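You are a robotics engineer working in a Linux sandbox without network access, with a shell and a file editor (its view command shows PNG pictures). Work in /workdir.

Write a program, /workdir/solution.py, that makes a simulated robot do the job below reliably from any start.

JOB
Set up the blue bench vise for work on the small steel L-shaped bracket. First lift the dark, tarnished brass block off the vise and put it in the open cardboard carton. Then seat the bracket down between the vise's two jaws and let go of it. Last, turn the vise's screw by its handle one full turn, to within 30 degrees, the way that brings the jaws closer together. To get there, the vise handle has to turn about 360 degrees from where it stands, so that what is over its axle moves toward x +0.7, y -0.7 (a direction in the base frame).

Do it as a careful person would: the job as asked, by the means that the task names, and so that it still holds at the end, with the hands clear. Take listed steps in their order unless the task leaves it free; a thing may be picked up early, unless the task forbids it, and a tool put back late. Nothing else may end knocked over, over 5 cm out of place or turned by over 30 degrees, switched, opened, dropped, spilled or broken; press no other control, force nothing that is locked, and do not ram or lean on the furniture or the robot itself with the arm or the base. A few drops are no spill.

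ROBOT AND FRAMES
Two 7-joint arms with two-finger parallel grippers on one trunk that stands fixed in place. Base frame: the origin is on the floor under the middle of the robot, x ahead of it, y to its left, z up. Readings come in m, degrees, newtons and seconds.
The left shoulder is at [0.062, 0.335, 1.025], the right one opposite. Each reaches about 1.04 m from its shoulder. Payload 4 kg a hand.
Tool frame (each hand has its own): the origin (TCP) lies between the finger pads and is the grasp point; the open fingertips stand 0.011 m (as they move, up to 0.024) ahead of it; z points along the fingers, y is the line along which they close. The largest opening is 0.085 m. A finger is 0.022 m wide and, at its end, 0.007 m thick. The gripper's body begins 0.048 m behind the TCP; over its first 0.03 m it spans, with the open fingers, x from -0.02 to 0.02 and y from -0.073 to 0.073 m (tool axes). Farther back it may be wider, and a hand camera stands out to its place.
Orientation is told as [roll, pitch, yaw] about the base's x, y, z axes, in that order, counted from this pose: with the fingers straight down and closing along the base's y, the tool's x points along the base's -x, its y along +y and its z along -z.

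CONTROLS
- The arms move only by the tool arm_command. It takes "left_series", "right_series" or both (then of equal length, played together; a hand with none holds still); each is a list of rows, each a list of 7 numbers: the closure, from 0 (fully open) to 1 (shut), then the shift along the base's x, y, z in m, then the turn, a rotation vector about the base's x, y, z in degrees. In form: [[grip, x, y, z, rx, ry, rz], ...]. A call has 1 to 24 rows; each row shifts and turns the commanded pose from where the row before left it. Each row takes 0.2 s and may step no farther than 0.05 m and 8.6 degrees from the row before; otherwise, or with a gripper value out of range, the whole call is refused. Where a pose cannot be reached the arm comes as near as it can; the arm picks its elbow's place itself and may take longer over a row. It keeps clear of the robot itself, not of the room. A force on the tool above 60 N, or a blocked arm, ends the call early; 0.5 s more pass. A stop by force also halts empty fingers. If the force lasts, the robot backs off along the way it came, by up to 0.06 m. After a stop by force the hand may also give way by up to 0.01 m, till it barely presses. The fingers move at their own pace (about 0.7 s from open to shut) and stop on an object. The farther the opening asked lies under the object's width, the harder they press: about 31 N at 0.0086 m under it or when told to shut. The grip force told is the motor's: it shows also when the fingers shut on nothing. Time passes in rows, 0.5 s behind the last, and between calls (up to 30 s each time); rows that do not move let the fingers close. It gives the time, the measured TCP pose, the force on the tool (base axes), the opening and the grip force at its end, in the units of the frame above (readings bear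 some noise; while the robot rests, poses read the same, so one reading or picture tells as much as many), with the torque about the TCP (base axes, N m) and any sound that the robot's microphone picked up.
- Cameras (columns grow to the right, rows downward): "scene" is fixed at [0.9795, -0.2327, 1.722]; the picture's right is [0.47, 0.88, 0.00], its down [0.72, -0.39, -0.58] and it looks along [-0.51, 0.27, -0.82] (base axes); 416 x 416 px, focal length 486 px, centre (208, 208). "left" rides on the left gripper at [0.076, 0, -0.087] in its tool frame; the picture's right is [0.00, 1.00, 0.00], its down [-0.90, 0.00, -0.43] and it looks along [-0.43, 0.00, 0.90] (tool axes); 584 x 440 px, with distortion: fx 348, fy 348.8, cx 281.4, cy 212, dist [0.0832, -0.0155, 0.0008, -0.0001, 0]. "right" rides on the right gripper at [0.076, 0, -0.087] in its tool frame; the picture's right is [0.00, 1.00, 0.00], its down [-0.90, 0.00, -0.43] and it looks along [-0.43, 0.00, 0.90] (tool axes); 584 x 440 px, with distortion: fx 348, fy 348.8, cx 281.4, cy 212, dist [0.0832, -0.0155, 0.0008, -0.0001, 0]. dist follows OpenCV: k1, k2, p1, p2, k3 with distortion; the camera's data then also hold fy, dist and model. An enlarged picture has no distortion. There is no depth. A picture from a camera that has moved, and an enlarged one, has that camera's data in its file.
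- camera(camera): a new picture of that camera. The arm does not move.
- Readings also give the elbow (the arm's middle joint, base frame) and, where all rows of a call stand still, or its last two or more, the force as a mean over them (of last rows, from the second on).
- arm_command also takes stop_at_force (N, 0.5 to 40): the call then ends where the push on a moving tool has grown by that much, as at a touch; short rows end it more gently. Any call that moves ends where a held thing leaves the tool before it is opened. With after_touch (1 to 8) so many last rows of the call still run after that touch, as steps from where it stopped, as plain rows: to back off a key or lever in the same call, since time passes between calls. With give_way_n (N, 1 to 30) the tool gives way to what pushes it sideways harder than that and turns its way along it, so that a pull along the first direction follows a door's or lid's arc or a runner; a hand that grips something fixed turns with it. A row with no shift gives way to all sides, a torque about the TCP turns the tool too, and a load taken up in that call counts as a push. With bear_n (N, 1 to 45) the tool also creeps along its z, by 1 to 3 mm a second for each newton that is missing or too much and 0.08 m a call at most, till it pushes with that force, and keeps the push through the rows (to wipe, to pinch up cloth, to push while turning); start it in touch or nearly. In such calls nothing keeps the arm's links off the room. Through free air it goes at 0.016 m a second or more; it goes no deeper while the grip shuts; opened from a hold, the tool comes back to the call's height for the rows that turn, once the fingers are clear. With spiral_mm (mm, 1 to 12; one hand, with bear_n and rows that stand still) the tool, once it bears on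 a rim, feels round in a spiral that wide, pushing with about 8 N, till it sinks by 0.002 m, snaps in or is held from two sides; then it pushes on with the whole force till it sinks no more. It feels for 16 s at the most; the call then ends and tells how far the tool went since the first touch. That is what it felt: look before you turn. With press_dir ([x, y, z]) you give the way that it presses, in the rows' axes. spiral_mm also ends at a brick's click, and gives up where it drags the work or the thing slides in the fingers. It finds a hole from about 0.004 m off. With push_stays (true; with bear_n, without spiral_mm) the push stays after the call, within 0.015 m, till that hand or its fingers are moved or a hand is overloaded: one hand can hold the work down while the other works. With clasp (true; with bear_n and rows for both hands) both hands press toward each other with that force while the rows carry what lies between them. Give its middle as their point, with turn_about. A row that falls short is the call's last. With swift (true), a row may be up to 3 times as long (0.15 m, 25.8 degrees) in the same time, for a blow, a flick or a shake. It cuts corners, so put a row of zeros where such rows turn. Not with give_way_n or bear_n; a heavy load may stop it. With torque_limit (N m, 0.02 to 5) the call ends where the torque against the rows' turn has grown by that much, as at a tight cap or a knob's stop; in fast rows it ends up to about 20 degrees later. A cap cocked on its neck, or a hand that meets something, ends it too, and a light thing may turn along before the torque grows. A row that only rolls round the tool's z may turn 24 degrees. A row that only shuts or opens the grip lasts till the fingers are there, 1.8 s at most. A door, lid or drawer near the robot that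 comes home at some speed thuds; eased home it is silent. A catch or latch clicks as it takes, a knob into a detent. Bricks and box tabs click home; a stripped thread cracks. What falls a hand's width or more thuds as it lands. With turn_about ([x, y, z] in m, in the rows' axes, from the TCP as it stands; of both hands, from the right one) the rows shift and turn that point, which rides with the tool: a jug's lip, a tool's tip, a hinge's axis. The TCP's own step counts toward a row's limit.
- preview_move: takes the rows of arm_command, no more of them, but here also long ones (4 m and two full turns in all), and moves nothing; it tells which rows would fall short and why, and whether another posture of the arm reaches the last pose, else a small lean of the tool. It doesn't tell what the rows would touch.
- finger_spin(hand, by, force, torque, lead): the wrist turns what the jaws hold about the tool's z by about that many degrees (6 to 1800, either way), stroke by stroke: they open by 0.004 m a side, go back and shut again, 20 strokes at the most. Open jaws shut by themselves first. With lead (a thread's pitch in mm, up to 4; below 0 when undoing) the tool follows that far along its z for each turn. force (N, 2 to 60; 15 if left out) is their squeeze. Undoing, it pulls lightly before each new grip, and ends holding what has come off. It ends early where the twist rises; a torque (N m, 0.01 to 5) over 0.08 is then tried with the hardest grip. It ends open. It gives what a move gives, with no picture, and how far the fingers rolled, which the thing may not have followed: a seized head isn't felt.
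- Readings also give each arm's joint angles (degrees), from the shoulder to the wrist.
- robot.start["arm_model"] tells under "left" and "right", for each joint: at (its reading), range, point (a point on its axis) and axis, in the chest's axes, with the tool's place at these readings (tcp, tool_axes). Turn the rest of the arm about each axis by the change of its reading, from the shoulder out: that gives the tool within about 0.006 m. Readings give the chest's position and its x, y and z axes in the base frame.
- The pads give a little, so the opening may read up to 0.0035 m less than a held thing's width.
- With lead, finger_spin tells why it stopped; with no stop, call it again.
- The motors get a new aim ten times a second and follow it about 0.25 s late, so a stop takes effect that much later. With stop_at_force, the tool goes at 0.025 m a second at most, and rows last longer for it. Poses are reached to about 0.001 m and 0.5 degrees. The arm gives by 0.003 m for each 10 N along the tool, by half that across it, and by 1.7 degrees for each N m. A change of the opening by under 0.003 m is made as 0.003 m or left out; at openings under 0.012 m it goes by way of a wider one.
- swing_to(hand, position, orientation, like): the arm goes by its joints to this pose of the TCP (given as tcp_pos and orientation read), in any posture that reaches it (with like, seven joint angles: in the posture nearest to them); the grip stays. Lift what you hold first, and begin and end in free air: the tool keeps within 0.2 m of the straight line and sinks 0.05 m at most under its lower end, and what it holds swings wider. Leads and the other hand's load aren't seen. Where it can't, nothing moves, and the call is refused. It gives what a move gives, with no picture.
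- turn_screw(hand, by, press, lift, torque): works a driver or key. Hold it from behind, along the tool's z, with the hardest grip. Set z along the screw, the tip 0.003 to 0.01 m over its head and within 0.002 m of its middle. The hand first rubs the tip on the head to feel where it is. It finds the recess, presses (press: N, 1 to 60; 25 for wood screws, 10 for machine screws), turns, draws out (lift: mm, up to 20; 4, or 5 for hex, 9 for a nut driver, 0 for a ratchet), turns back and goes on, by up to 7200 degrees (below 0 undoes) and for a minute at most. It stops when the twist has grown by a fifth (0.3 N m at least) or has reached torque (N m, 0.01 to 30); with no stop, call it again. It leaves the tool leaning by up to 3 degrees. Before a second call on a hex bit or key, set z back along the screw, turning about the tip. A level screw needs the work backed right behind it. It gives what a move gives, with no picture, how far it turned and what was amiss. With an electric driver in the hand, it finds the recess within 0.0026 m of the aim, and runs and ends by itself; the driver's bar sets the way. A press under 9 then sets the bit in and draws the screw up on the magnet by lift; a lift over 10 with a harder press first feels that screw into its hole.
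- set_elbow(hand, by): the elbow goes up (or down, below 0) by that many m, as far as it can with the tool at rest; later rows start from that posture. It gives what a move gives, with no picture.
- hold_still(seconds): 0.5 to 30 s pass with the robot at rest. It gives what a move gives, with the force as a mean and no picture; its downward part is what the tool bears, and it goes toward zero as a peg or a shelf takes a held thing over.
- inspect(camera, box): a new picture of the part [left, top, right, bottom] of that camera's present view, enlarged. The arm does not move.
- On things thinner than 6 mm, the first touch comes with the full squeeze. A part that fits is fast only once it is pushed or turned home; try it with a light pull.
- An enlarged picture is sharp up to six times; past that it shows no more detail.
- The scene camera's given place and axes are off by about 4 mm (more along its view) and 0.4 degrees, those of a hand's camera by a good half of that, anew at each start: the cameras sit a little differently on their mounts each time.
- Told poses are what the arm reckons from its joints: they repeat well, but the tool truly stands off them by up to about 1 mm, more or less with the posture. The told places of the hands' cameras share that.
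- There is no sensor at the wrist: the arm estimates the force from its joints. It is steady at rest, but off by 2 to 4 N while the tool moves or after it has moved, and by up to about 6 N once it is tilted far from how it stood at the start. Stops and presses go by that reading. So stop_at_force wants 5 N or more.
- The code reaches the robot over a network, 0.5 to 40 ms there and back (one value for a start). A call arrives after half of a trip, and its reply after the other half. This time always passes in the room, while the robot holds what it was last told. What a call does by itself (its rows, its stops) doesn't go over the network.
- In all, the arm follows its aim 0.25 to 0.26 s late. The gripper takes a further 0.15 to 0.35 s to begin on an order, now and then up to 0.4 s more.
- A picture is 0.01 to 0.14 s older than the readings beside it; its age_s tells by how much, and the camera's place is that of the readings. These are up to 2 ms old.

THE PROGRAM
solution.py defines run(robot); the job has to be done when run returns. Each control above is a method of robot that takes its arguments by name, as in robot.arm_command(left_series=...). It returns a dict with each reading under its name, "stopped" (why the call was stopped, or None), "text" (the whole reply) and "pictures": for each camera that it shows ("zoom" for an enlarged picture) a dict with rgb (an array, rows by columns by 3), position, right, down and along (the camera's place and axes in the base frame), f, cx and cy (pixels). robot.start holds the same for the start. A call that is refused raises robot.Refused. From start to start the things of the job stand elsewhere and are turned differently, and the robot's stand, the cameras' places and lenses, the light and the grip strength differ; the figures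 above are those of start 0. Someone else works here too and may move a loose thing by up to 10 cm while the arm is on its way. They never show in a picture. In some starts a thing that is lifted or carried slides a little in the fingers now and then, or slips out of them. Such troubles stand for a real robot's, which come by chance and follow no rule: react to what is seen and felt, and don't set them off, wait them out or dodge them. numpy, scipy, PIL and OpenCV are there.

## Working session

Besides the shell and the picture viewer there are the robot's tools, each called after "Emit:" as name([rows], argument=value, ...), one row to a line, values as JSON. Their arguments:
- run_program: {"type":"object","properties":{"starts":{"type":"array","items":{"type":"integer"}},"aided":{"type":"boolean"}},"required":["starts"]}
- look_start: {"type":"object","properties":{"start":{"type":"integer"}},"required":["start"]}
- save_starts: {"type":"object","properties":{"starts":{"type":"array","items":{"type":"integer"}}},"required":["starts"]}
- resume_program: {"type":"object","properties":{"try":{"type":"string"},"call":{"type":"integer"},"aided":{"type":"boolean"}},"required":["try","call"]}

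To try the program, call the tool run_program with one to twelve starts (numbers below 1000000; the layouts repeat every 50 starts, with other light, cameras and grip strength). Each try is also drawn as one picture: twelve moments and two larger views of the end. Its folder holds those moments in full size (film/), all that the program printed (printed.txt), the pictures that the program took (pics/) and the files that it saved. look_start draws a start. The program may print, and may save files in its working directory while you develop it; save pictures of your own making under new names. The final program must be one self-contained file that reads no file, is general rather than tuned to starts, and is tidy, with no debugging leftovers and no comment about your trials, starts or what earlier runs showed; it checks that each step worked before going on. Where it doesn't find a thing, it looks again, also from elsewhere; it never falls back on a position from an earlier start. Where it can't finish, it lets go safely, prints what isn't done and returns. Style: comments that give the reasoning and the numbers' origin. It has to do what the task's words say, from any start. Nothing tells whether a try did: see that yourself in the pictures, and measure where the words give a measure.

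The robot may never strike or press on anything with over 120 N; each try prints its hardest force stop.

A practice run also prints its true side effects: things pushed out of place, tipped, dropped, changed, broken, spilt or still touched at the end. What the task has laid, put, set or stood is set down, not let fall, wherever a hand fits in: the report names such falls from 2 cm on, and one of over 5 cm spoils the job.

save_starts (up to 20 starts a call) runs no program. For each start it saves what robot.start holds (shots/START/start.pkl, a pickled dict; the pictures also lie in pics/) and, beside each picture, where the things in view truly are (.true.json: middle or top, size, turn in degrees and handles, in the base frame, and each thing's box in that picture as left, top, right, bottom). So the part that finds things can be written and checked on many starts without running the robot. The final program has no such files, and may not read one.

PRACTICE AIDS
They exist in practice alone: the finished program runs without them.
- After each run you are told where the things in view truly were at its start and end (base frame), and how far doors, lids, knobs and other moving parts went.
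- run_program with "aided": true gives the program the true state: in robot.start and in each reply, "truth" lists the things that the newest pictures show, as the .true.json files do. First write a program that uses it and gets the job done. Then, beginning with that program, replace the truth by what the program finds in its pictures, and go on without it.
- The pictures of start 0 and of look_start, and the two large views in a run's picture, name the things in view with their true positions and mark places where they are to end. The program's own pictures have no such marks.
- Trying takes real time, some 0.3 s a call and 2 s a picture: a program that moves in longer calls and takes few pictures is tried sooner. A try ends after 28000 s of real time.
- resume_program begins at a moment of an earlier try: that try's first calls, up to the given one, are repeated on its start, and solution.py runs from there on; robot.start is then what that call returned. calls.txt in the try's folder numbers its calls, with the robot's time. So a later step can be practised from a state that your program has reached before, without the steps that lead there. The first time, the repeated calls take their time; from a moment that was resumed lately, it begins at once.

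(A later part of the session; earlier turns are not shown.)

```bash
cd /workdir; cut -c1-190 runs/008_start14/printed.txt | sed -n 1,135p
```

```text
  search vise in #1 scene 0.6s 0.57 err [-5.2  0.  -7.4] [ 0.   0.  -0.6] tiltNone
  search vise in #2 scene zoom 0.6s 0.61 err [-7.4 -8.4  2.6] [ 0.   0.  -0.7] tiltNone
   #4 l n24 g0.00  t7.2 p[ 263.1  368.9 1213.8] w85.0 F[-0.6 -1.5  0.7] q[ 28 -16  25  87   7 107  19]  
   #5 l n13 g0.00  t10.3 p[ 270.5  588.6 1224.8] w85.0 F[ 0.5 -1.6  0.7] q[  0   5  59  70  -5 107   8]  
   #7 r n21 g0.00  t15.2 p[ 272.8 -588.7 1225.7] w85.0 F[-0.1  0.2  1.6] q[-53   5  -2  69   0 107   1]  
   #9 r n21 g0.00  t20.4 p[ 631.  -448.8 1113.6] w85.0 F[0.3 1.4 0.5] q[-16  26 -17  65  21  74 -44]  
  search vise in #10 right 0.7s 0.66 err [ 1.   1.1 -0.5] [ 0.   0.  -0.3] tiltNone
  search carton in #11 scene 1.1s 0.48 err [-6.6 -6.7 -0.5] [ 0.   0.  -1.1] tilt0
  search carton in #12 scene zoom 0.6s 0.56 err [-7.1 -6.  -0.5] [0.  0.  0.2] tilt0
   #14 r n12 g0.00  t26.9 p[ 667.8 -255.  1079.2] w85.0 F[-0.5 -1.3  0.9] q[  8  35 -16  57  28  80 -66]  
  search carton in #15 right 1.0s 0.48 err [ 0.5  1.7 -0.5] [0.  0.  0.7] tilt0
  !!MISSED carton right #15
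  search block in #16 scene 0.4s 0.70 err [-6.6 -6.1 -0.5] [ 0.   0.  -0.2] tilt0
  search block in #17 scene zoom 0.3s 0.89 err [-6.5 -5.  -0.5] [ 0.   0.  -0.3] tilt0
   #19 r n13 g0.00  t32.6 p[ 626.6 -443.7 1177. ] w85.0 F[0.3 0.9 0.3] q[-13  26 -17  53  22  87 -43]  
  search block in #20 right 0.4s 0.88 err [ 1.1  1.3 -0.5] [0.  0.  0.1] tilt0
  search block in #21 right zoom 0.4s 0.95 err [ 0.9  1.2 -0.5] [ 0.   0.  -0.2] tilt0
  plan 4s [] r w28 c0.0 lean10@90 tilt0 | r w28 c0.2 lean10@118 tilt0 |
   #23 r n10 g0.00  t40.5 p[ 660.6 -468.3 1092.8] w85.0 F[-1.3 -0.3  0.4] q[-26  39 -30  47  18  87   4]  
  search block in #24 right 0.4s 0.78 err [ 0.7  1.4 -0.5] [ 0.   0.  -0.6] tilt0
   #25 r n1 g0.46  t42.4 p[ 660.6 -468.3 1092.7] w46.4 F[-1.5 -0.5  0.3] q[-26  39 -30  47  18  87   4]  
   #26 r n1 g0.46  t43.1 p[ 660.6 -468.4 1092.5] w46.4 F[-1.2 -0.5  0.5] q[-26  39 -30  47  18  87   4]  
   #27 r n12 g0.46 S7 t46.2 p[ 660.3 -468.8 1031.9] w46.0 F[ 0.2 -0.6  1.3] q[-28  39 -29  58  18  76   2]  
  advance short 0.9
   #28 r n1 g1.00  t47.9 p[ 660.2 -468.6 1032.2] w28.1 F[ 0.  -0.6  2. ] q[-28  39 -29  58  18  76   2]  
   #29 r n7 g1.00 S20 t50.8 p[ 660.8 -469.2 1092. ] w28.1 F[-0.9 -1.5 -2.9] q[-25  39 -29  47  17  87   4]  
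  picked w28.1
   #31 r n13 g1.00  t54.1 p[ 703.3 -282.  1016.9] w28.1 F[-0.6  0.1 -2.1] q[-11  46 -34  50  22  80  14]  
  in hand 0.90 block True err [ 0.2  1.7 -0.9] [-0.9  1.5  0.2] tilt1 moved [ 1.5 -0.1 -8.5] [ 1.6 -0.   0. ]
  search carton in #32 right 1.0s 0.51 err [-0.2  3.2  0. ] [0.  0.  0.6] tilt0
  placing 1s r w28 c0.2 lean12@119 tilt0 detour 0.05
   #33 r n1 g1.00  t56.7 p[ 702.7 -281.1 1025. ] w28.1 F[ 0.4 -0.7 -2.1] q[-12  44 -35  52  20  78  14]  
   #34 r n17 g1.00 S7 t61.4 p[ 702.6 -280.9  941.6] w28.1 F[-1.5 -1.4 -1.6] q[-13  47 -33  63  22  65  12]  
  advance short 0.7
   #35 r n11 g1.00 S7 t63.9 p[ 703.8 -280.7  935. ] w28.1 F[-1.7 -1.   0.6] q[-13  48 -33  63  22  65  12] stopped in row 10 (right hand): the force on the tool changed by as much as was ask
  advance short 8.4
   #36 r n1 g0.58  t66.3 p[ 703.6 -280.7  934. ] w36.3 F[-1.9 -0.8  1.9] q[-13  48 -33  63  22  64  12]  
   #37 r n9 g0.58 S20 t70.4 p[ 703.1 -280.9 1024.5] w36.3 F[-0.1  0.1 -1.1] q[-11  44 -33  51  20  78  15]  
   #38 r n1 g0.00  t71.9 p[ 703.2 -280.9 1024. ] w85.0 F[-1.2  0.1 -0.1] q[-11  44 -33  51  20  78  15]  
  search block in #39 right 0.5s 0.78 err [-0.9  0.8 -4.5] [ 0.   0.  -0.7] tilt0
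  search block in #40 right zoom 0.4s 0.92 err [ 0.2  1.3 -1. ] [0.  0.  0.4] tilt0
  search bracket in #41 scene 3.1s 0.66 err [-43.  804.9  -0.5] [0.  0.  5.4] tilt0
  search bracket in #42 scene zoom 3.2s 0.49 err [ 47.1 730.2 -11.6] [-131.9  -39.1   25.4] tilt0
  search bracket in #43 scene zoom 1.0s 0.66 err [118.4 319.1 -11.6] [-132.7   24.9   -0.6] tilt0
  !!WRONG bracket scene #43 341 mm 135 deg
   #46 r n16 g0.00  t85.6 p[ 711.  -577.1 1060.8] w85.0 F[ 0.2 -0.5 -0.5] q[-38  50 -36  37  14  82  40]  
  search bracket in #47 right 1.9s 0.79 err [0.4 1.9 0. ] [ 0.   0.  -1.5] tilt0
  search bracket in #48 right zoom 0.6s 0.93 err [0.4 1.5 0. ] [0. 0. 0.] tilt0
  plan 6s [] r w2 c1.0 lean15@97 tilt4 | r w2 c0.0 lean14@90 tilt0 |
   #50 r n9 g0.00  t96.8 p[ 751.5 -567.2  990.1] w85.0 F[ 0.6 -1.1  0.2] q[-28  57 -25  29  15  82   5]  
  search bracket in #51 right 1.2s 0.71 err [0.4 1.7 0. ] [ 0.   0.  -1.5] tilt0
  search bracket in #52 right zoom 0.6s 0.93 err [0.8 1.7 0. ] [ 0.   0.  -0.8] tilt0
   #53 r n1 g0.76  t100.4 p[ 751.5 -567.2  990. ] w19.5 F[ 0.5 -0.6  0.2] q[-28  57 -25  29  15  82   5]  
   #54 r n1 g0.76  t101.2 p[ 751.6 -565.6  989.4] w19.5 F[ 0.1 -2.1  1.2] q[-27  57 -24  29  15  82   4]  
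   #55 r n12 g0.76 S7 t104.1 p[ 751.7 -567.6  929.3] w19.5 F[-0.5 -0.7  1.7] q[-29  58 -27  39  18  72   2]  
  advance short 1.5
   #56 r n1 g1.00  t105.2 p[ 751.6 -567.2  929.9] w2.0 F[ 0.2 -0.3  0.1] q[-30  58 -27  39  18  72   2]  
   #57 r n7 g1.00 S20 t107.4 p[ 751.8 -566.5  973.5] w0.0 F[-0.4 -0.5 -1.2] q[-28  57 -26  32  17  79   3] stopped in row 6 (right hand): the held thing left the tool; the commanded pose is 
Trying again: the bracket is not in the fingers.
   #58 r n1 g0.00  t109.1 p[ 751.7 -566.3  973.3] w84.6 F[ 0.1 -1.  -1.4] q[-28  58 -26  32  17  79   3]  
  search bracket in #59 right 1.0s 0.77 err [ 0.   1.7 -0.5] [ 0.   0.  -0.6] tilt0
  search bracket in #60 right zoom 0.6s 0.94 err [ 0.1  1.8 -0.5] [ 0.   0.  -0.2] tilt0
  plan 5s [] r w2 c1.1 lean14@92 tilt4 | r w2 c0.0 lean13@88 tilt0 |
   #62 r n14 g0.00  t119.9 p[ 750.9 -560.4  990.5] w84.6 F[-1.   0.   1.6] q[-26  57 -23  29  16  83  -2]  
  search bracket in #63 right 1.0s 0.73 err [-0.1  1.6 -0.5] [ 0.   0.  -0.2] tilt0
  search bracket in #64 right zoom 0.6s 0.94 err [ 0.1  1.6 -0.5] [ 0.  0. -1.] tilt0
   #65 r n1 g0.76  t123.1 p[ 750.5 -560.5  990.2] w19.9 F[-0.7 -0.2  0.7] q[-26  57 -23  29  16  82  -2]  
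   #66 r n1 g0.76  t123.8 p[ 750.4 -561.9  988.9] w19.9 F[-0.1 -0.4  0.4] q[-26  57 -23  30  16  82  -3]  
   #67 r n12 g0.76 S7 t126.8 p[ 750.  -560.7  930.2] w19.9 F[-0.7 -0.4  0. ] q[-28  58 -25  39  17  73  -4]  
  advance short 0.7
   #68 r n1 g1.00  t128.1 p[ 749.9 -559.8  930.3] w2.0 F[-0.8 -0.5 -0.3] q[-28  58 -25  40  17  73  -5]  
   #69 r n6 g1.00 S20 t129.4 p[ 749.8 -560.1  954.2] w0.0 F[ 0.3 -0.7 -0.1] q[-27  57 -25  36  17  76  -4] stopped in row 3 (right hand): the held thing left the tool; the commanded pose is 
Trying again: the bracket is not in the fingers.
   #70 r n1 g0.00  t131.1 p[ 749.9 -559.8  954.2] w85.0 F[ 0.1 -0.8 -0.1] q[-27  57 -24  36  17  76  -4]  
  search bracket in #71 right 0.9s 0.77 err [ 0.4  1.7 -0.5] [ 0.   0.  -1.9] tilt0
  search bracket in #72 right zoom 0.6s 0.93 err [ 0.7  1.6 -0.5] [ 0.   0.  -1.7] tilt0
  plan 6s [] r w2 c1.1 lean14@93 tilt5 | r w2 c0.0 lean13@88 tilt0 |
   #74 r n7 g0.00  t141.5 p[ 751.8 -556.9  988.2] w85.0 F[ 0.5 -1.   1.1] q[-26  57 -24  29  16  83  -3]  
  search bracket in #75 right 1.0s 0.68 err [ 0.5  1.8 -0.5] [ 0.  0. -1.] tilt0
  search bracket in #76 right zoom 0.5s 0.94 err [ 0.7  1.8 -0.5] [ 0.  0. -1.] tilt0
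   #77 r n1 g0.76  t144.9 p[ 752.1 -557.   988.9] w20.3 F[-0.4 -0.1  0.5] q[-26  57 -24  28  16  83  -3]  
   #78 r n1 g0.76  t145.7 p[ 751.7 -556.7  989.5] w20.3 F[-1.1  0.4 -0.1] q[-26  57 -24  29  16  82  -2]  
   #79 r n13 g0.76 S7 t149.6 p[ 751.8 -557.1  930.2] w20.3 F[-0.8 -0.9  0.9] q[-28  58 -24  39  16  73  -3]  
  advance short 0.8
   #80 r n1 g1.00  t150.7 p[ 751.8 -557.2  930.3] w2.0 F[-0.9 -0.6  0.8] q[-28  58 -24  39  16  73  -3]  
   #81 r n6 g1.00 S20 t153.7 p[ 751.4 -557.   989.9] w0.0 F[0.2 0.  0.1] q[-26  57 -23  28  15  83  -2] stopped in row 6 (right hand): the held thing left the tool; the commanded pose is now
Trying again: the bracket is not in the fingers.
   #82 r n1 g0.00  t155.4 p[ 751.4 -557.1  989.8] w85.0 F[-0.2  0.4  0.4] q[-26  57 -23  29  15  83  -2]  
  search bracket in #83 right 1.1s 0.70 err [ 0.7  1.4 -0.5] [ 0.   0.  -0.8] tilt0
  search bracket in #84 right zoom 0.5s 0.94 err [ 0.9  1.4 -0.5] [ 0.   0.  -0.1] tilt0
  plan 5s [] r w2 c1.6 lean11@79 tilt1 | r w2 c0.0 lean12@90 tilt0 |
   #86 r n13 g0.00  t166.9 p[ 754.8 -548.6  989.5] w85.0 F[-1.1 -0.8  0.8] q[-22  59 -19  24  16  87  -4]  
  search bracket in #87 right 1.0s 0.76 err [ 0.5  1.4 -0.5] [ 0.   0.  -0.8] tilt0
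  search bracket in #88 right zoom 0.5s 0.97 err [ 0.9  1.4 -0.5] [ 0.   0.  -0.1] tilt0
   #89 r n1 g0.76  t170.2 p[ 754.8 -548.6  989.7] w20.3 F[-1.1 -0.8  0.7] q[-22  59 -19  24  16  87  -4]  
   #90 r n1 g0.76  t171.7 p[ 754.6 -549.7  990.5] w20.3 F[-1.3  0.   0.5] q[-22  59 -19  23  16  88  -4]  
   #91 r n13 g0.76 S7 t175.1 p[ 754.1 -551.3  935.7] w19.9 F[-0.5 -4.6  0.7] q[-23  58 -19  35  16  77  -6] stopped in row 13 (right hand): the force on the tool changed by as much as was as
  advance short 5.6
   #92 r n7 g0.76 S20 t178.1 p[ 754.  -549.6  995.4] w20.3 F[-0.1 -1.9 -0.1] q[-21  59 -18  22  15  89  -4]  
Trying again: the hand met something on its way to the bracket.
   #93 r n1 g0.00  t179.8 p[ 753.9 -549.4  995.3] w85.0 F[ 0.  -2.   0.1] q[-21  59 -18  22  15  89  -4]  
  search bracket in #94 right 1.1s 0.71 err [ 0.5  1.4 -0.5] [ 0.   0.  -0.1] tilt0
  search bracket in #95 right zoom 0.5s 0.97 err [ 0.9  1.4 -0.5] [ 0.   0.  -0.3] tilt0
  plan 5s [] r w2 c1.6 lean11@79 tilt1 | r w2 c0.0 lean11@86 tilt0 |
   #97 r n11 g0.00  t190.0 p[ 755.1 -549.3  991. ] w85.0 F[-1.3 -1.  -0.8] q[-21  59 -18  22  15  88  -4]  
  search bracket in #98 right 1.0s 0.73 err [ 1.   1.2 -0.5] [ 0.   0.  -0.3] tilt0
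  search bracket in #99 right zoom 0.6s 0.97 err [ 0.9  1.4 -0.5] [ 0.   0.  -0.3] tilt0
   #100 r n1 g0.76  t193.4 p[ 754.8 -549.4  990.9] w19.5 F[-0.3 -0.8 -0.4] q[-21  59 -18  23  15  88  -4]  
   #101 r n1 g0.76  t194.1 p[ 753.8 -549.3  991.2] w19.5 F[-0.4 -0.9  0.6] q[-21  59 -18  24  15  87  -4]  
   #102 r n13 g0.76 S7 t197.4 p[ 753.9 -550.2  937.1] w19.1 F[ 1.  -3.   0.9] q[-23  59 -17  34  14  78  -6] stopped in row 13 (right hand): the force on the tool changed by as much as was a
  advance short 6.7
   #103 r n7 g0.76 S20 t200.3 p[ 754.2 -549.2  996.9] w19.5 F[-1.  -0.6  0.1] q[-21  60 -17  20  14  90  -4]  
Trying again: the hand met something on its way to the bracket.
   #104 r n1 g0.00  t201.8 p[ 754.4 -549.4  997.2] w85.0 F[-0.6 -0.9  0.2] q[-21  60 -17  20  14  90  -4]  
  search bracket in #105 right 1.1s 0.72 err [ 0.7  1.4 -0.5] [0.  0.  1.3] tilt0
  search bracket in #106 right zoom 0.5s 0.97 err [ 1.   1.4 -0.5] [ 0.   0.  -0.5] tilt0
  plan 6s [] r w2 c1.6 lean11@79 tilt1 | r w2 c0.0 lean11@87 tilt0 |
   #108 r n11 g0.00  t212.5 p[ 754.1 -548.8  991.2] w85.0 F[ 0.6 -0.1 -0.3] q[-21  59 -16  22  13  88  -4]  
  search bracket in #109 right 1.1s 0.71 err [ 0.8  1.4 -0.5] [ 0.   0.  -0.5] tilt0
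  search bracket in #110 right zoom 0.6s 0.97 err [ 1.2  1.6 -0.5] [ 0.   0.  -0.5] tilt0
   #111 r n1 g0.76  t216.1 p[ 754.  -548.9  990.8] w20.3 F[ 1.3  0.  -0.7] q[-21  59 -16  23  13  88  -4]  
   #112 r n1 g0.76  t216.8 p[ 754.9 -549.   990.8] w20.3 F[ 1.5 -0.4  0.6] q[-21  59 -16  23  13  88  -4]  
   #113 r n13 g0.76 S7 t220.1 p[ 754.4 -550.2  938.4] w19.9 F[ 1.6 -0.9  0.2] q[-22  58 -16  35  13  77  -5] stopped in row 13 (right hand): the force on the tool changed by as much as was a
  advance short 8.0
   #114 r n6 g0.76 S20 t223.0 p[ 754.3 -548.5  999. ] w20.3 F[ 0.4 -0.4 -0.8] q[-21  59 -15  22  13  89  -4]  
Trying again: the hand met something on its way to the bracket.
   #115 r n1 g0.00  t224.7 p[ 754.4 -548.5  998.4] w85.0 F[ 1.2 -0.7 -0.5] q[-21  59 -15  21  12  89  -3]  
  search bracket in #116 right 1.1s 0.69 err [ 0.9  1.1 -0.5] [ 0.   0.  -0.8] tilt0
  search bracket in #117 right zoom 0.5s 0.97 err [ 1.2  1.4 -0.5] [0.  0.  0.3] tilt0
  plan 5s [] r w2 c1.6 lean11@80 tilt1 | r w2 c0.0 lean11@91 tilt0 |
   #119 r n11 g0.00  t234.9 p[ 755.2 -549.9  991.3] w85.0 F[0.2 0.  1.3] q[-21  59 -15  22  12  88  -3]  
  search bracket in #120 right 1.0s 0.72 err [ 1.   1.8 -0.5] [ 0.   0.  -1.3] tilt0
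  search bracket in #121 right zoom 0.5s 0.96 err [ 1.2  1.6 -0.5] [ 0.   0.  -0.5] tilt0
   #122 r n1 g0.76  t238.5 p[ 754.7 -549.8  990.5] w19.9 F[ 0.6 -0.6  0.2] q[-21  59 -15  23  12  87  -3]  
   #123 r n1 g0.76  t239.2 p[ 754.7 -549.3  990.3] w19.9 F[ 0.3 -2.2  1.8] q[-21  59 -14  23  12  87  -4]  
```

```bash
cd /workdir && for s in 1 22; do echo == $s; cut -c1-170 runs/008_start$s/printed.txt | sed '/^Traceback/,$d' | sed 's/ F\[[^]]*\]//; s/stopped in row/ST/; s/(.* hand): //' | sed -n '/^  plan/,$p' | grep -v "n1 g" ; done
```

```text
== 1
  plan 5s [] l w28 c0.2 lean19@85 tilt2 | l w28 c0.2 lean19@84 tilt0 |
   #25 l n10 g0.00  t40.8 p[ 672.1  513.9 1093.5] w85.1 q[ -6  46   9  32  12  97 -76]  
  search block in #26 left 0.4s 0.81 err [ 1.7  0.2 -0.1] [0.  0.  0.5] tilt0
   #29 l n12 g0.46 S7 t46.2 p[ 671.9  513.7 1032.1] w46.5 q[ -6  44   7  46  13  85 -81]  
  advance short 0.6
   #31 l n7 g1.00 S20 t51.0 p[ 672.   514.1 1091.7] w28.0 q[ -6  46   8  32  13  97 -77]  
  picked w28.0
   #33 l n13 g1.00  t54.3 p[ 527.4  510.3 1016.5] w28.0 q[ -6  23   6  86  17  66 -80]  
  in hand 0.82 block True err [ 0.8 -1.1 -2.8] [-2.  -0.1 -0.2] tilt1 moved [-1.3  0.8 -2.5] [ 1.9 -0.   0. ]
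  search carton in #34 left 0.9s 0.52 err [ 0.2  1.6 -0.1] [0.  0.  0.2] tilt0
  placing 1s l w28 c0.2 lean21@84 tilt0 detour 0.03
   #36 l n17 g1.00 S7 t60.7 p[525.9 508.8 934.9] w28.0 q[ -4  28   7  95  21  53 -86]  
  advance short 0.6
   #37 l n10 g1.00 S7 t63.1 p[526.3 509.  926.2] w28.0 q[ -4  28   7  96  21  52 -86] ST 9 the force on the tool changed by as 
  advance short 6.0
   #39 l n9 g0.58 S20 t68.6 p[ 525.5  508.9 1017.1] w36.4 q[ -4  23   7  87  19  66 -81]  
  search block in #41 left 0.5s 0.85 err [ 0.9  0.3 -3.1] [-0.4 -0.1  0.8] tilt0
  search block in #42 left zoom 0.4s 0.93 err [ 1.9  0.4 -4.1] [0.  0.  0.2] tilt0
  search bracket in #43 scene 3.4s 0.60 err [-797.4   -7.3   -0.1] [-15.2 -88.8   8.3] tilt0
  search bracket in #44 scene zoom 1.9s 0.68 err [-872.4   -4.1   -0.1] [-18.8 -88.1   4.7] tilt0
  !!WRONG bracket scene #44 872 mm 90 deg
   #47 l n11 g0.00  t80.2 p[ 639.7  617.3 1057.4] w85.1 q[-14  42   9  46  14  84 -65]  
  search bracket in #48 left 1.8s 0.80 err [1.7 1.3 0. ] [0.  0.  1.5] tilt0
  search bracket in #49 left zoom 0.6s 0.94 err [1.7 1.3 0. ] [0.  0.  0.8] tilt0
  plan 5s [] l w2 c0.0 lean7@76 tilt0 | l w2 c0.0 lean7@84 tilt0 |
   #51 l n8 g0.00  t90.7 p[638.5 665.2 983.6] w85.1 q[-28  51   1  38   4  86 -48]  
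  search bracket in #52 left 1.3s 0.65 err [-0.5 -0.9 -0.1] [0.  0.  0.3] tilt0
  search bracket in #53 left zoom 0.4s 0.76 err [ 2.1  0.3 -0.1] [ 0.   0.  -0.9] tilt0
Trying again: the bracket lies otherwise than it seemed.
  search bracket in #54 left 1.2s 0.57 err [ 1.8  0.3 -0.1] [ 0.   0.  -0.2] tilt0
  search bracket in #55 left zoom 0.4s 0.76 err [ 2.1  0.3 -0.1] [ 0.   0.  -0.9] tilt0
  plan 5s [] l w2 c0.0 lean18@58 tilt0 | l w2 c0.1 lean15@91 tilt3 |
   #57 l n7 g0.00  t101.7 p[705.  690.1 986.5] w85.1 q[-25  54   2  34   9  76 -35]  
  search bracket in #58 left 1.1s 0.79 err [ 1.8 -0.5 -0.1] [ 0.   0.  -0.9] tilt0
  search bracket in #59 left zoom 0.5s 0.95 err [ 1.8 -0.3 -0.1] [ 0.   0.  -0.9] tilt0
   #62 l n12 g0.76 S7 t108.7 p[704.2 690.  926.6] w20.4 q[-26  55  -1  43  11  67 -37]  
  advance short 0.6
   #64 l n7 g1.00 S20 t112.8 p[703.8 690.  987.3] w2.0 q[-26  54  -1  34  10  77 -35]  
  picked w2.0
   #66 l n17 g1.00  t116.8 p[ 660.7  513.  1058.1] w2.0 q[ -7  45   8  39   9  93 -77]  
  in hand 0.86 bracket True err [1.8 1.8 0.3] [-7.4  0.2  0.2] tilt3 moved [-1.2  1.7 -0.9] [ 0.  -4.6 -0. ]
  placing 1s l w2 c0.2 lean17@91 tilt6 detour 0.03
   #69 l n12 g1.00 S7 t121.4 p[ 659.4  512.7 1003. ] w2.0 q[ -6  44   7  50  12  83 -80]  
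  advance short 1.4
   #70 l n8 g1.00 S7 t123.8 p[659.1 513.2 998.9] w2.0 q[ -6  44   7  52  12  81 -80] ST 8 the force on the tool changed by as m
  advance short 7.6
   #72 l n6 g0.84 S20 t127.8 p[ 658.7  513.4 1058.4] w14.0 q[ -6  44   8  41  11  92 -77]  
  search bracket in #74 left 2.0s 0.84 err [1.1 1.  0.4] [-5.3 -0.1 -0.2] tilt0
  search bracket in #75 left zoom 1.1s 0.93 err [0.9 1.6 0.4] [-5.3 -0.  -1. ] tilt0
   #77 l n22 g0.00  t137.9 p[ 673.4  338.5 1063.2] w84.8 q[  2  45 -15  38  27  98  38]  
  crank 0.78 0s lean 38 at 0.4 true 0.0
== 22
  plan 4s [] r w28 c1.2 lean41@87 tilt2 | r w28 c1.5 lean33@84 tilt8 |
   #25 r n8 g0.00  t47.4 p[ 849.5 -165.4 1095.3] w85.1 q[  0  51 -12  33 -16  64  42]  
  search block in #26 right 0.4s 0.89 err [ 0.9  1.7 -0.8] [ 0.   0.  -0.3] tilt0
   #29 r n14 g0.46 S7 t53.3 p[ 874.6 -142.1 1034.2] w46.0 q[  2  57 -12  31 -16  59  43]  
  advance short 1.1
   #31 r n7 g1.00 S20 t57.7 p[ 847.8 -165.7 1095.4] w27.9 q[ -1  51 -12  33 -16  64  42]  
  picked w27.9
   #33 r n21 g1.00  t62.6 p[ 643.   146.4 1023.9] w27.9 q[40 41  1 60  0 46  0]  
  in hand 0.94 block True err [ 0.4  1.7 -3.7] [-5.3  6.3  0.1] tilt8 moved [ 0.2 -0.3 -3. ] [0.4 0.  0. ]
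  search carton in #34 right 1.1s 0.39 err [ 2.   1.1 -0.8] [0. 0. 0.] tilt0
  !!MISSED carton right #34
  placing 1s r w28 c1.3 lean34@84 tilt7 detour 0.02
   #36 r n17 g1.00 S7 t69.3 p[643.2 145.5 943.5] w27.9 q[39 44  0 70  0 32  0]  
  advance short 0.6
   #37 r n11 g1.00 S7 t72.0 p[642.9 146.  932.8] w27.9 q[40 44  1 72  0 29  0]  
  advance short 4.9
   #38 r n10 g1.00  t74.6 p[ 643.7  145.7 1022.6] w27.9 q[40 40  2 62 -2 44  2]  
Trying again: the block did not touch down where it should.
   #40 r n5 g1.00  t76.3 p[ 643.8  146.1 1025.6] w27.9 q[40 40  2 62 -2 44  1]  
  in hand 0.95 block True err [ 0.1  1.5 -3.7] [-4.8  5.5  0.1] tilt7 moved [0.2 0.6 0.3] [0.3 0.  0. ]
  search carton in #41 right 1.3s 0.35 err [2.4 3.7 0. ] [0.  0.  1.1] tilt0
  !!MISSED carton right #41
  placing 1s r w28 c1.3 lean34@84 tilt7 detour 0.01
   #43 r n17 g1.00 S7 t83.3 p[643.1 144.1 942.9] w27.9 q[40 44  2 71 -2 31  1]  
  advance short 0.5
   #44 r n11 g1.00 S7 t86.4 p[643.2 144.  932.6] w27.9 q[40 44  1 72 -2 29  2] ST 11 the force on the tool changed by as much 
  advance short 5.0
   #46 r n9 g0.58 S20 t91.4 p[ 642.8  143.8 1022.9] w36.3 q[40 40  2 64 -2 42  1]  
  search block in #48 right 0.4s 0.85 err [-0.2  1.6 -4.8] [0.  0.  1.2] tilt0
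  search block in #49 right zoom 0.4s 0.94 err [ 1.3  1.7 -4.8] [ 0.   0.  -0.2] tilt0
  search bracket in #50 scene 3.3s 0.61 err [ -65.2 -190.8   64.7] [ 32.1 -86.   33.6] tilt0
  search bracket in #51 scene zoom 1.7s 0.56 err [ -49.7 -260.   103.7] [ 31.5 -86.1  33. ] tilt0
  !!WRONG bracket scene #51 284 mm 97 deg
   #54 r n14 g0.00  t103.2 p[ 847.6   12.2 1031.5] w85.1 q[23 54  2 36 -4 49  7]  
  search bracket in #55 right 1.7s 0.68 err [  11.5 -129.2    2.1] [-126.4  -53.    22.9] tilt0
  search bracket in #56 right zoom 0.4s 0.26 err [  -5.6 -119.     7.7] [ 97.8  44.3 -97. ] tilt0
  search bracket in #57 right zoom 0.5s 0.94 err [0.8 2.5 0. ] [0.  0.  1.5] tilt0
  plan 5s [] r w2 c2.4 lean54@49 tilt2 | r w2 c3.1 lean37@74 tilt19 |
solution.py:140: RuntimeWarning: invalid value encountered in sqrt
  *crossed / np.sqrt(1 + 1e-9 - a ** 2)])
solution.py:141: RuntimeWarning: invalid value encountered in minimum
  np.minimum.at(least, i, apart.max(0))
  plan 6s ['source'] r w2 c1.1 lean35@59 tilt0 | r w2 c2.0 lean33@65 tilt11 |
  plan 6s ['afterwards'] l w2 c0.4 lean50@45 tilt0 | l w2 c0.5 lean47@68 tilt2 |
   #59 r n24 g0.00  t128.4 p[ 486.4 -364.7 1152.9] w85.1 q[ -1   6  12  83 -11  80  -7]  
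   #60 r n15 g0.00  t131.9 p[ 273.5 -586.1 1224.6] w85.1 q[-23   4  31  70  -2 107   4]  
   #62 l n24 g0.00 S15 t154.3 p[ 668.6  258.2 1074.8] w85.1 q[ 19  22  16  82  -3  47 -24]  
   #63 l n16 g0.00 S15 t168.8 p[920.3  50.2 979.8] w85.1 q[ 29  63  20  35   4  38 -30]  
  search bracket in #64 left 0.9s 0.77 err [-1.7 -0.2  0. ] [0. 0. 0.] tilt0
  search bracket in #65 left zoom 0.5s 0.96 err [-1.7 -0.2  0. ] [ 0.  0. -0.] tilt0
   #68 l n13 g0.76 S7 t176.2 p[917.   47.6 920.2] w20.0 q[ 30  64  20  43   5  28 -31]  
  advance short 0.9
   #70 l n6 g1.00 S20 t180.4 p[917.6  48.3 980.4] w2.0 q[ 29  62  18  37   4  36 -28]  
  picked w2.0
   #72 l n9 g1.00  t182.9 p[803.3  44.6 982. ] w2.0 q[ 49  58  40  49   7  50 -60]  
  in hand 0.86 bracket True err [-1.6 -1.4  1.8] [ 0.4 -0.3  0. ] tilt2 moved [-0.8 -0.4  2.4] [ 0.  -2.2 -0. ]
  placing 1s l w2 c0.4 lean45@67 tilt3 detour 0.05
   #75 l n11 g1.00 S7 t187.3 p[803.7  44.8 924.1] w2.0 q[ 47  61  38  52   5  46 -60]  
  advance short 0.7
   #76 l n9 g1.00 S7 t189.3 p[804.5  44.3 922.5] w2.0 q[ 48  61  38  52   5  45 -62] ST 8 the force on the tool changed by as m
  advance short 10.6
   #78 l n6 g0.84 S20 t193.4 p[803.3  44.9 982.4] w14.1 q[ 46  58  37  47   5  52 -58]  
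  search bracket in #80 left 1.7s 0.68 err [-1.2 -0.6 -0.8] [0.  0.  0.1] tilt0
  search bracket in #81 left zoom 0.6s 0.96 err [-1.4 -0.8 -0.8] [0.  0.  0.1] tilt0
  plan 5s [] r w2 c1.0 lean35@69 tilt0 | r w2 c1.9 lean33@66 tilt10 |
   #83 l n24 g0.00 S15 t225.5 p[ 438.4  418.8 1149.5] w85.1 q[ 32  -2  42  90   4  77 -31]  
   #84 l n12 g0.00 S15 t236.4 p[ 272.9  588.7 1225.7] w85.1 q[  9   6  71  70  -7 107  10]  
   #86 r n24 g0.00  t242.7 p[ 610.3 -188.9 1078.1] w85.1 q[ 12  20   1  80  -6  59 -14]  
   #87 r n15 g0.00  t246.2 p[808.7  47.  989.7] w85.1 q[27 56 -1 37  4 52 -6]  
  search bracket in #88 right 1.8s 0.65 err [ 0.5  1.7 -0.8] [0.  0.  0.8] tilt0
  search bracket in #89 right zoom 0.5s 0.88 err [ 0.7  2.1 -0.8] [0.  0.  0.1] tilt0
   #92 r n12 g0.76 S7 t254.9 p[811.   49.7 929. ] w20.5 q[27 58 -1 43  4 44 -6]  
  advance short 0.4
   #94 r n7 g1.00 S20 t259.1 p[810.2  49.7 990.1] w2.0 q[27 57 -1 36  4 53 -5]  
  picked w2.0
   #96 r n17 g1.00  t263.2 p[ 858.1 -157.  1064.5] w2.0 q[ 8 53 -9 29  3 65 27]  
  in hand 0.84 bracket True err [-1.3  0.1  1. ] [ -2.5 -13.9   1.8] tilt10 moved [-3.2  0.8  0.5] [  0.  -12.3  -0. ]
  placing 1s r w2 c2.3 lean34@65 tilt14 detour 0.01
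   #99 r n12 g1.00 S7 t267.9 p[ 872.6 -152.8 1008.2] w2.0 q[ 8 56 -9 33  3 57 28]  
  advance short 1.5
   #100 r n8 g1.00 S7 t270.0 p[ 874.1 -152.8 1003.6] w2.0 q[ 8 56 -9 34  3 56 28]  
  advance short 6.9
   #101 r n7 g1.00  t271.9 p[ 858.1 -156.7 1059.1] w2.0 q[ 8 54 -9 28  3 65 27]  
Trying again: the bracket did not touch down where it should.
   #103 r n9 g1.00  t274.5 p[ 858.6 -157.6 1064.3] w2.0 q[ 8 54 -9 28  3 65 28]  
  in hand 0.85 bracket True err [-1.8  0.6  1.4] [ -3.1 -13.3   1.3] tilt11 moved [ 0.2  0.2 -0.4] [-0.   0.8  0. ]
  placing 1s r w2 c2.1 lean34@66 tilt14 detour 0.01
   #106 r n12 g1.00 S7 t279.1 p[ 871.8 -151.8 1009.6] w2.0 q[ 8 56 -9 33  3 58 29]  
  advance short 1.0
   #107 r n9 g1.00 S7 t281.6 p[ 873.4 -152.3 1003.9] w2.0 q[  7  56 -10  35   3  56  29] ST 9 the force on the tool changed by
  advance short 6.7
   #109 r n7 g0.84 S20 t285.8 p[ 857.9 -157.8 1063.5] w14.1 q[  7  53 -10  30   2  63  29]  
  search bracket in #111 right 1.5s 0.86 err [ 0.4  2.  -0.8] [0. 0. 0.] tilt0
  search bracket in #112 right zoom 1.0s 0.96 err [ 0.6  2.  -0.8] [ 0.   0.  -0.8] tilt0
   #114 r n19 g0.00  t294.7 p[ 709.2 -246.  1053.2] w85.1 q[ 20  28  19  77 -10  47 -75]  
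  crank 0.77 0s lean 34 at -0.9 true 0.0
```

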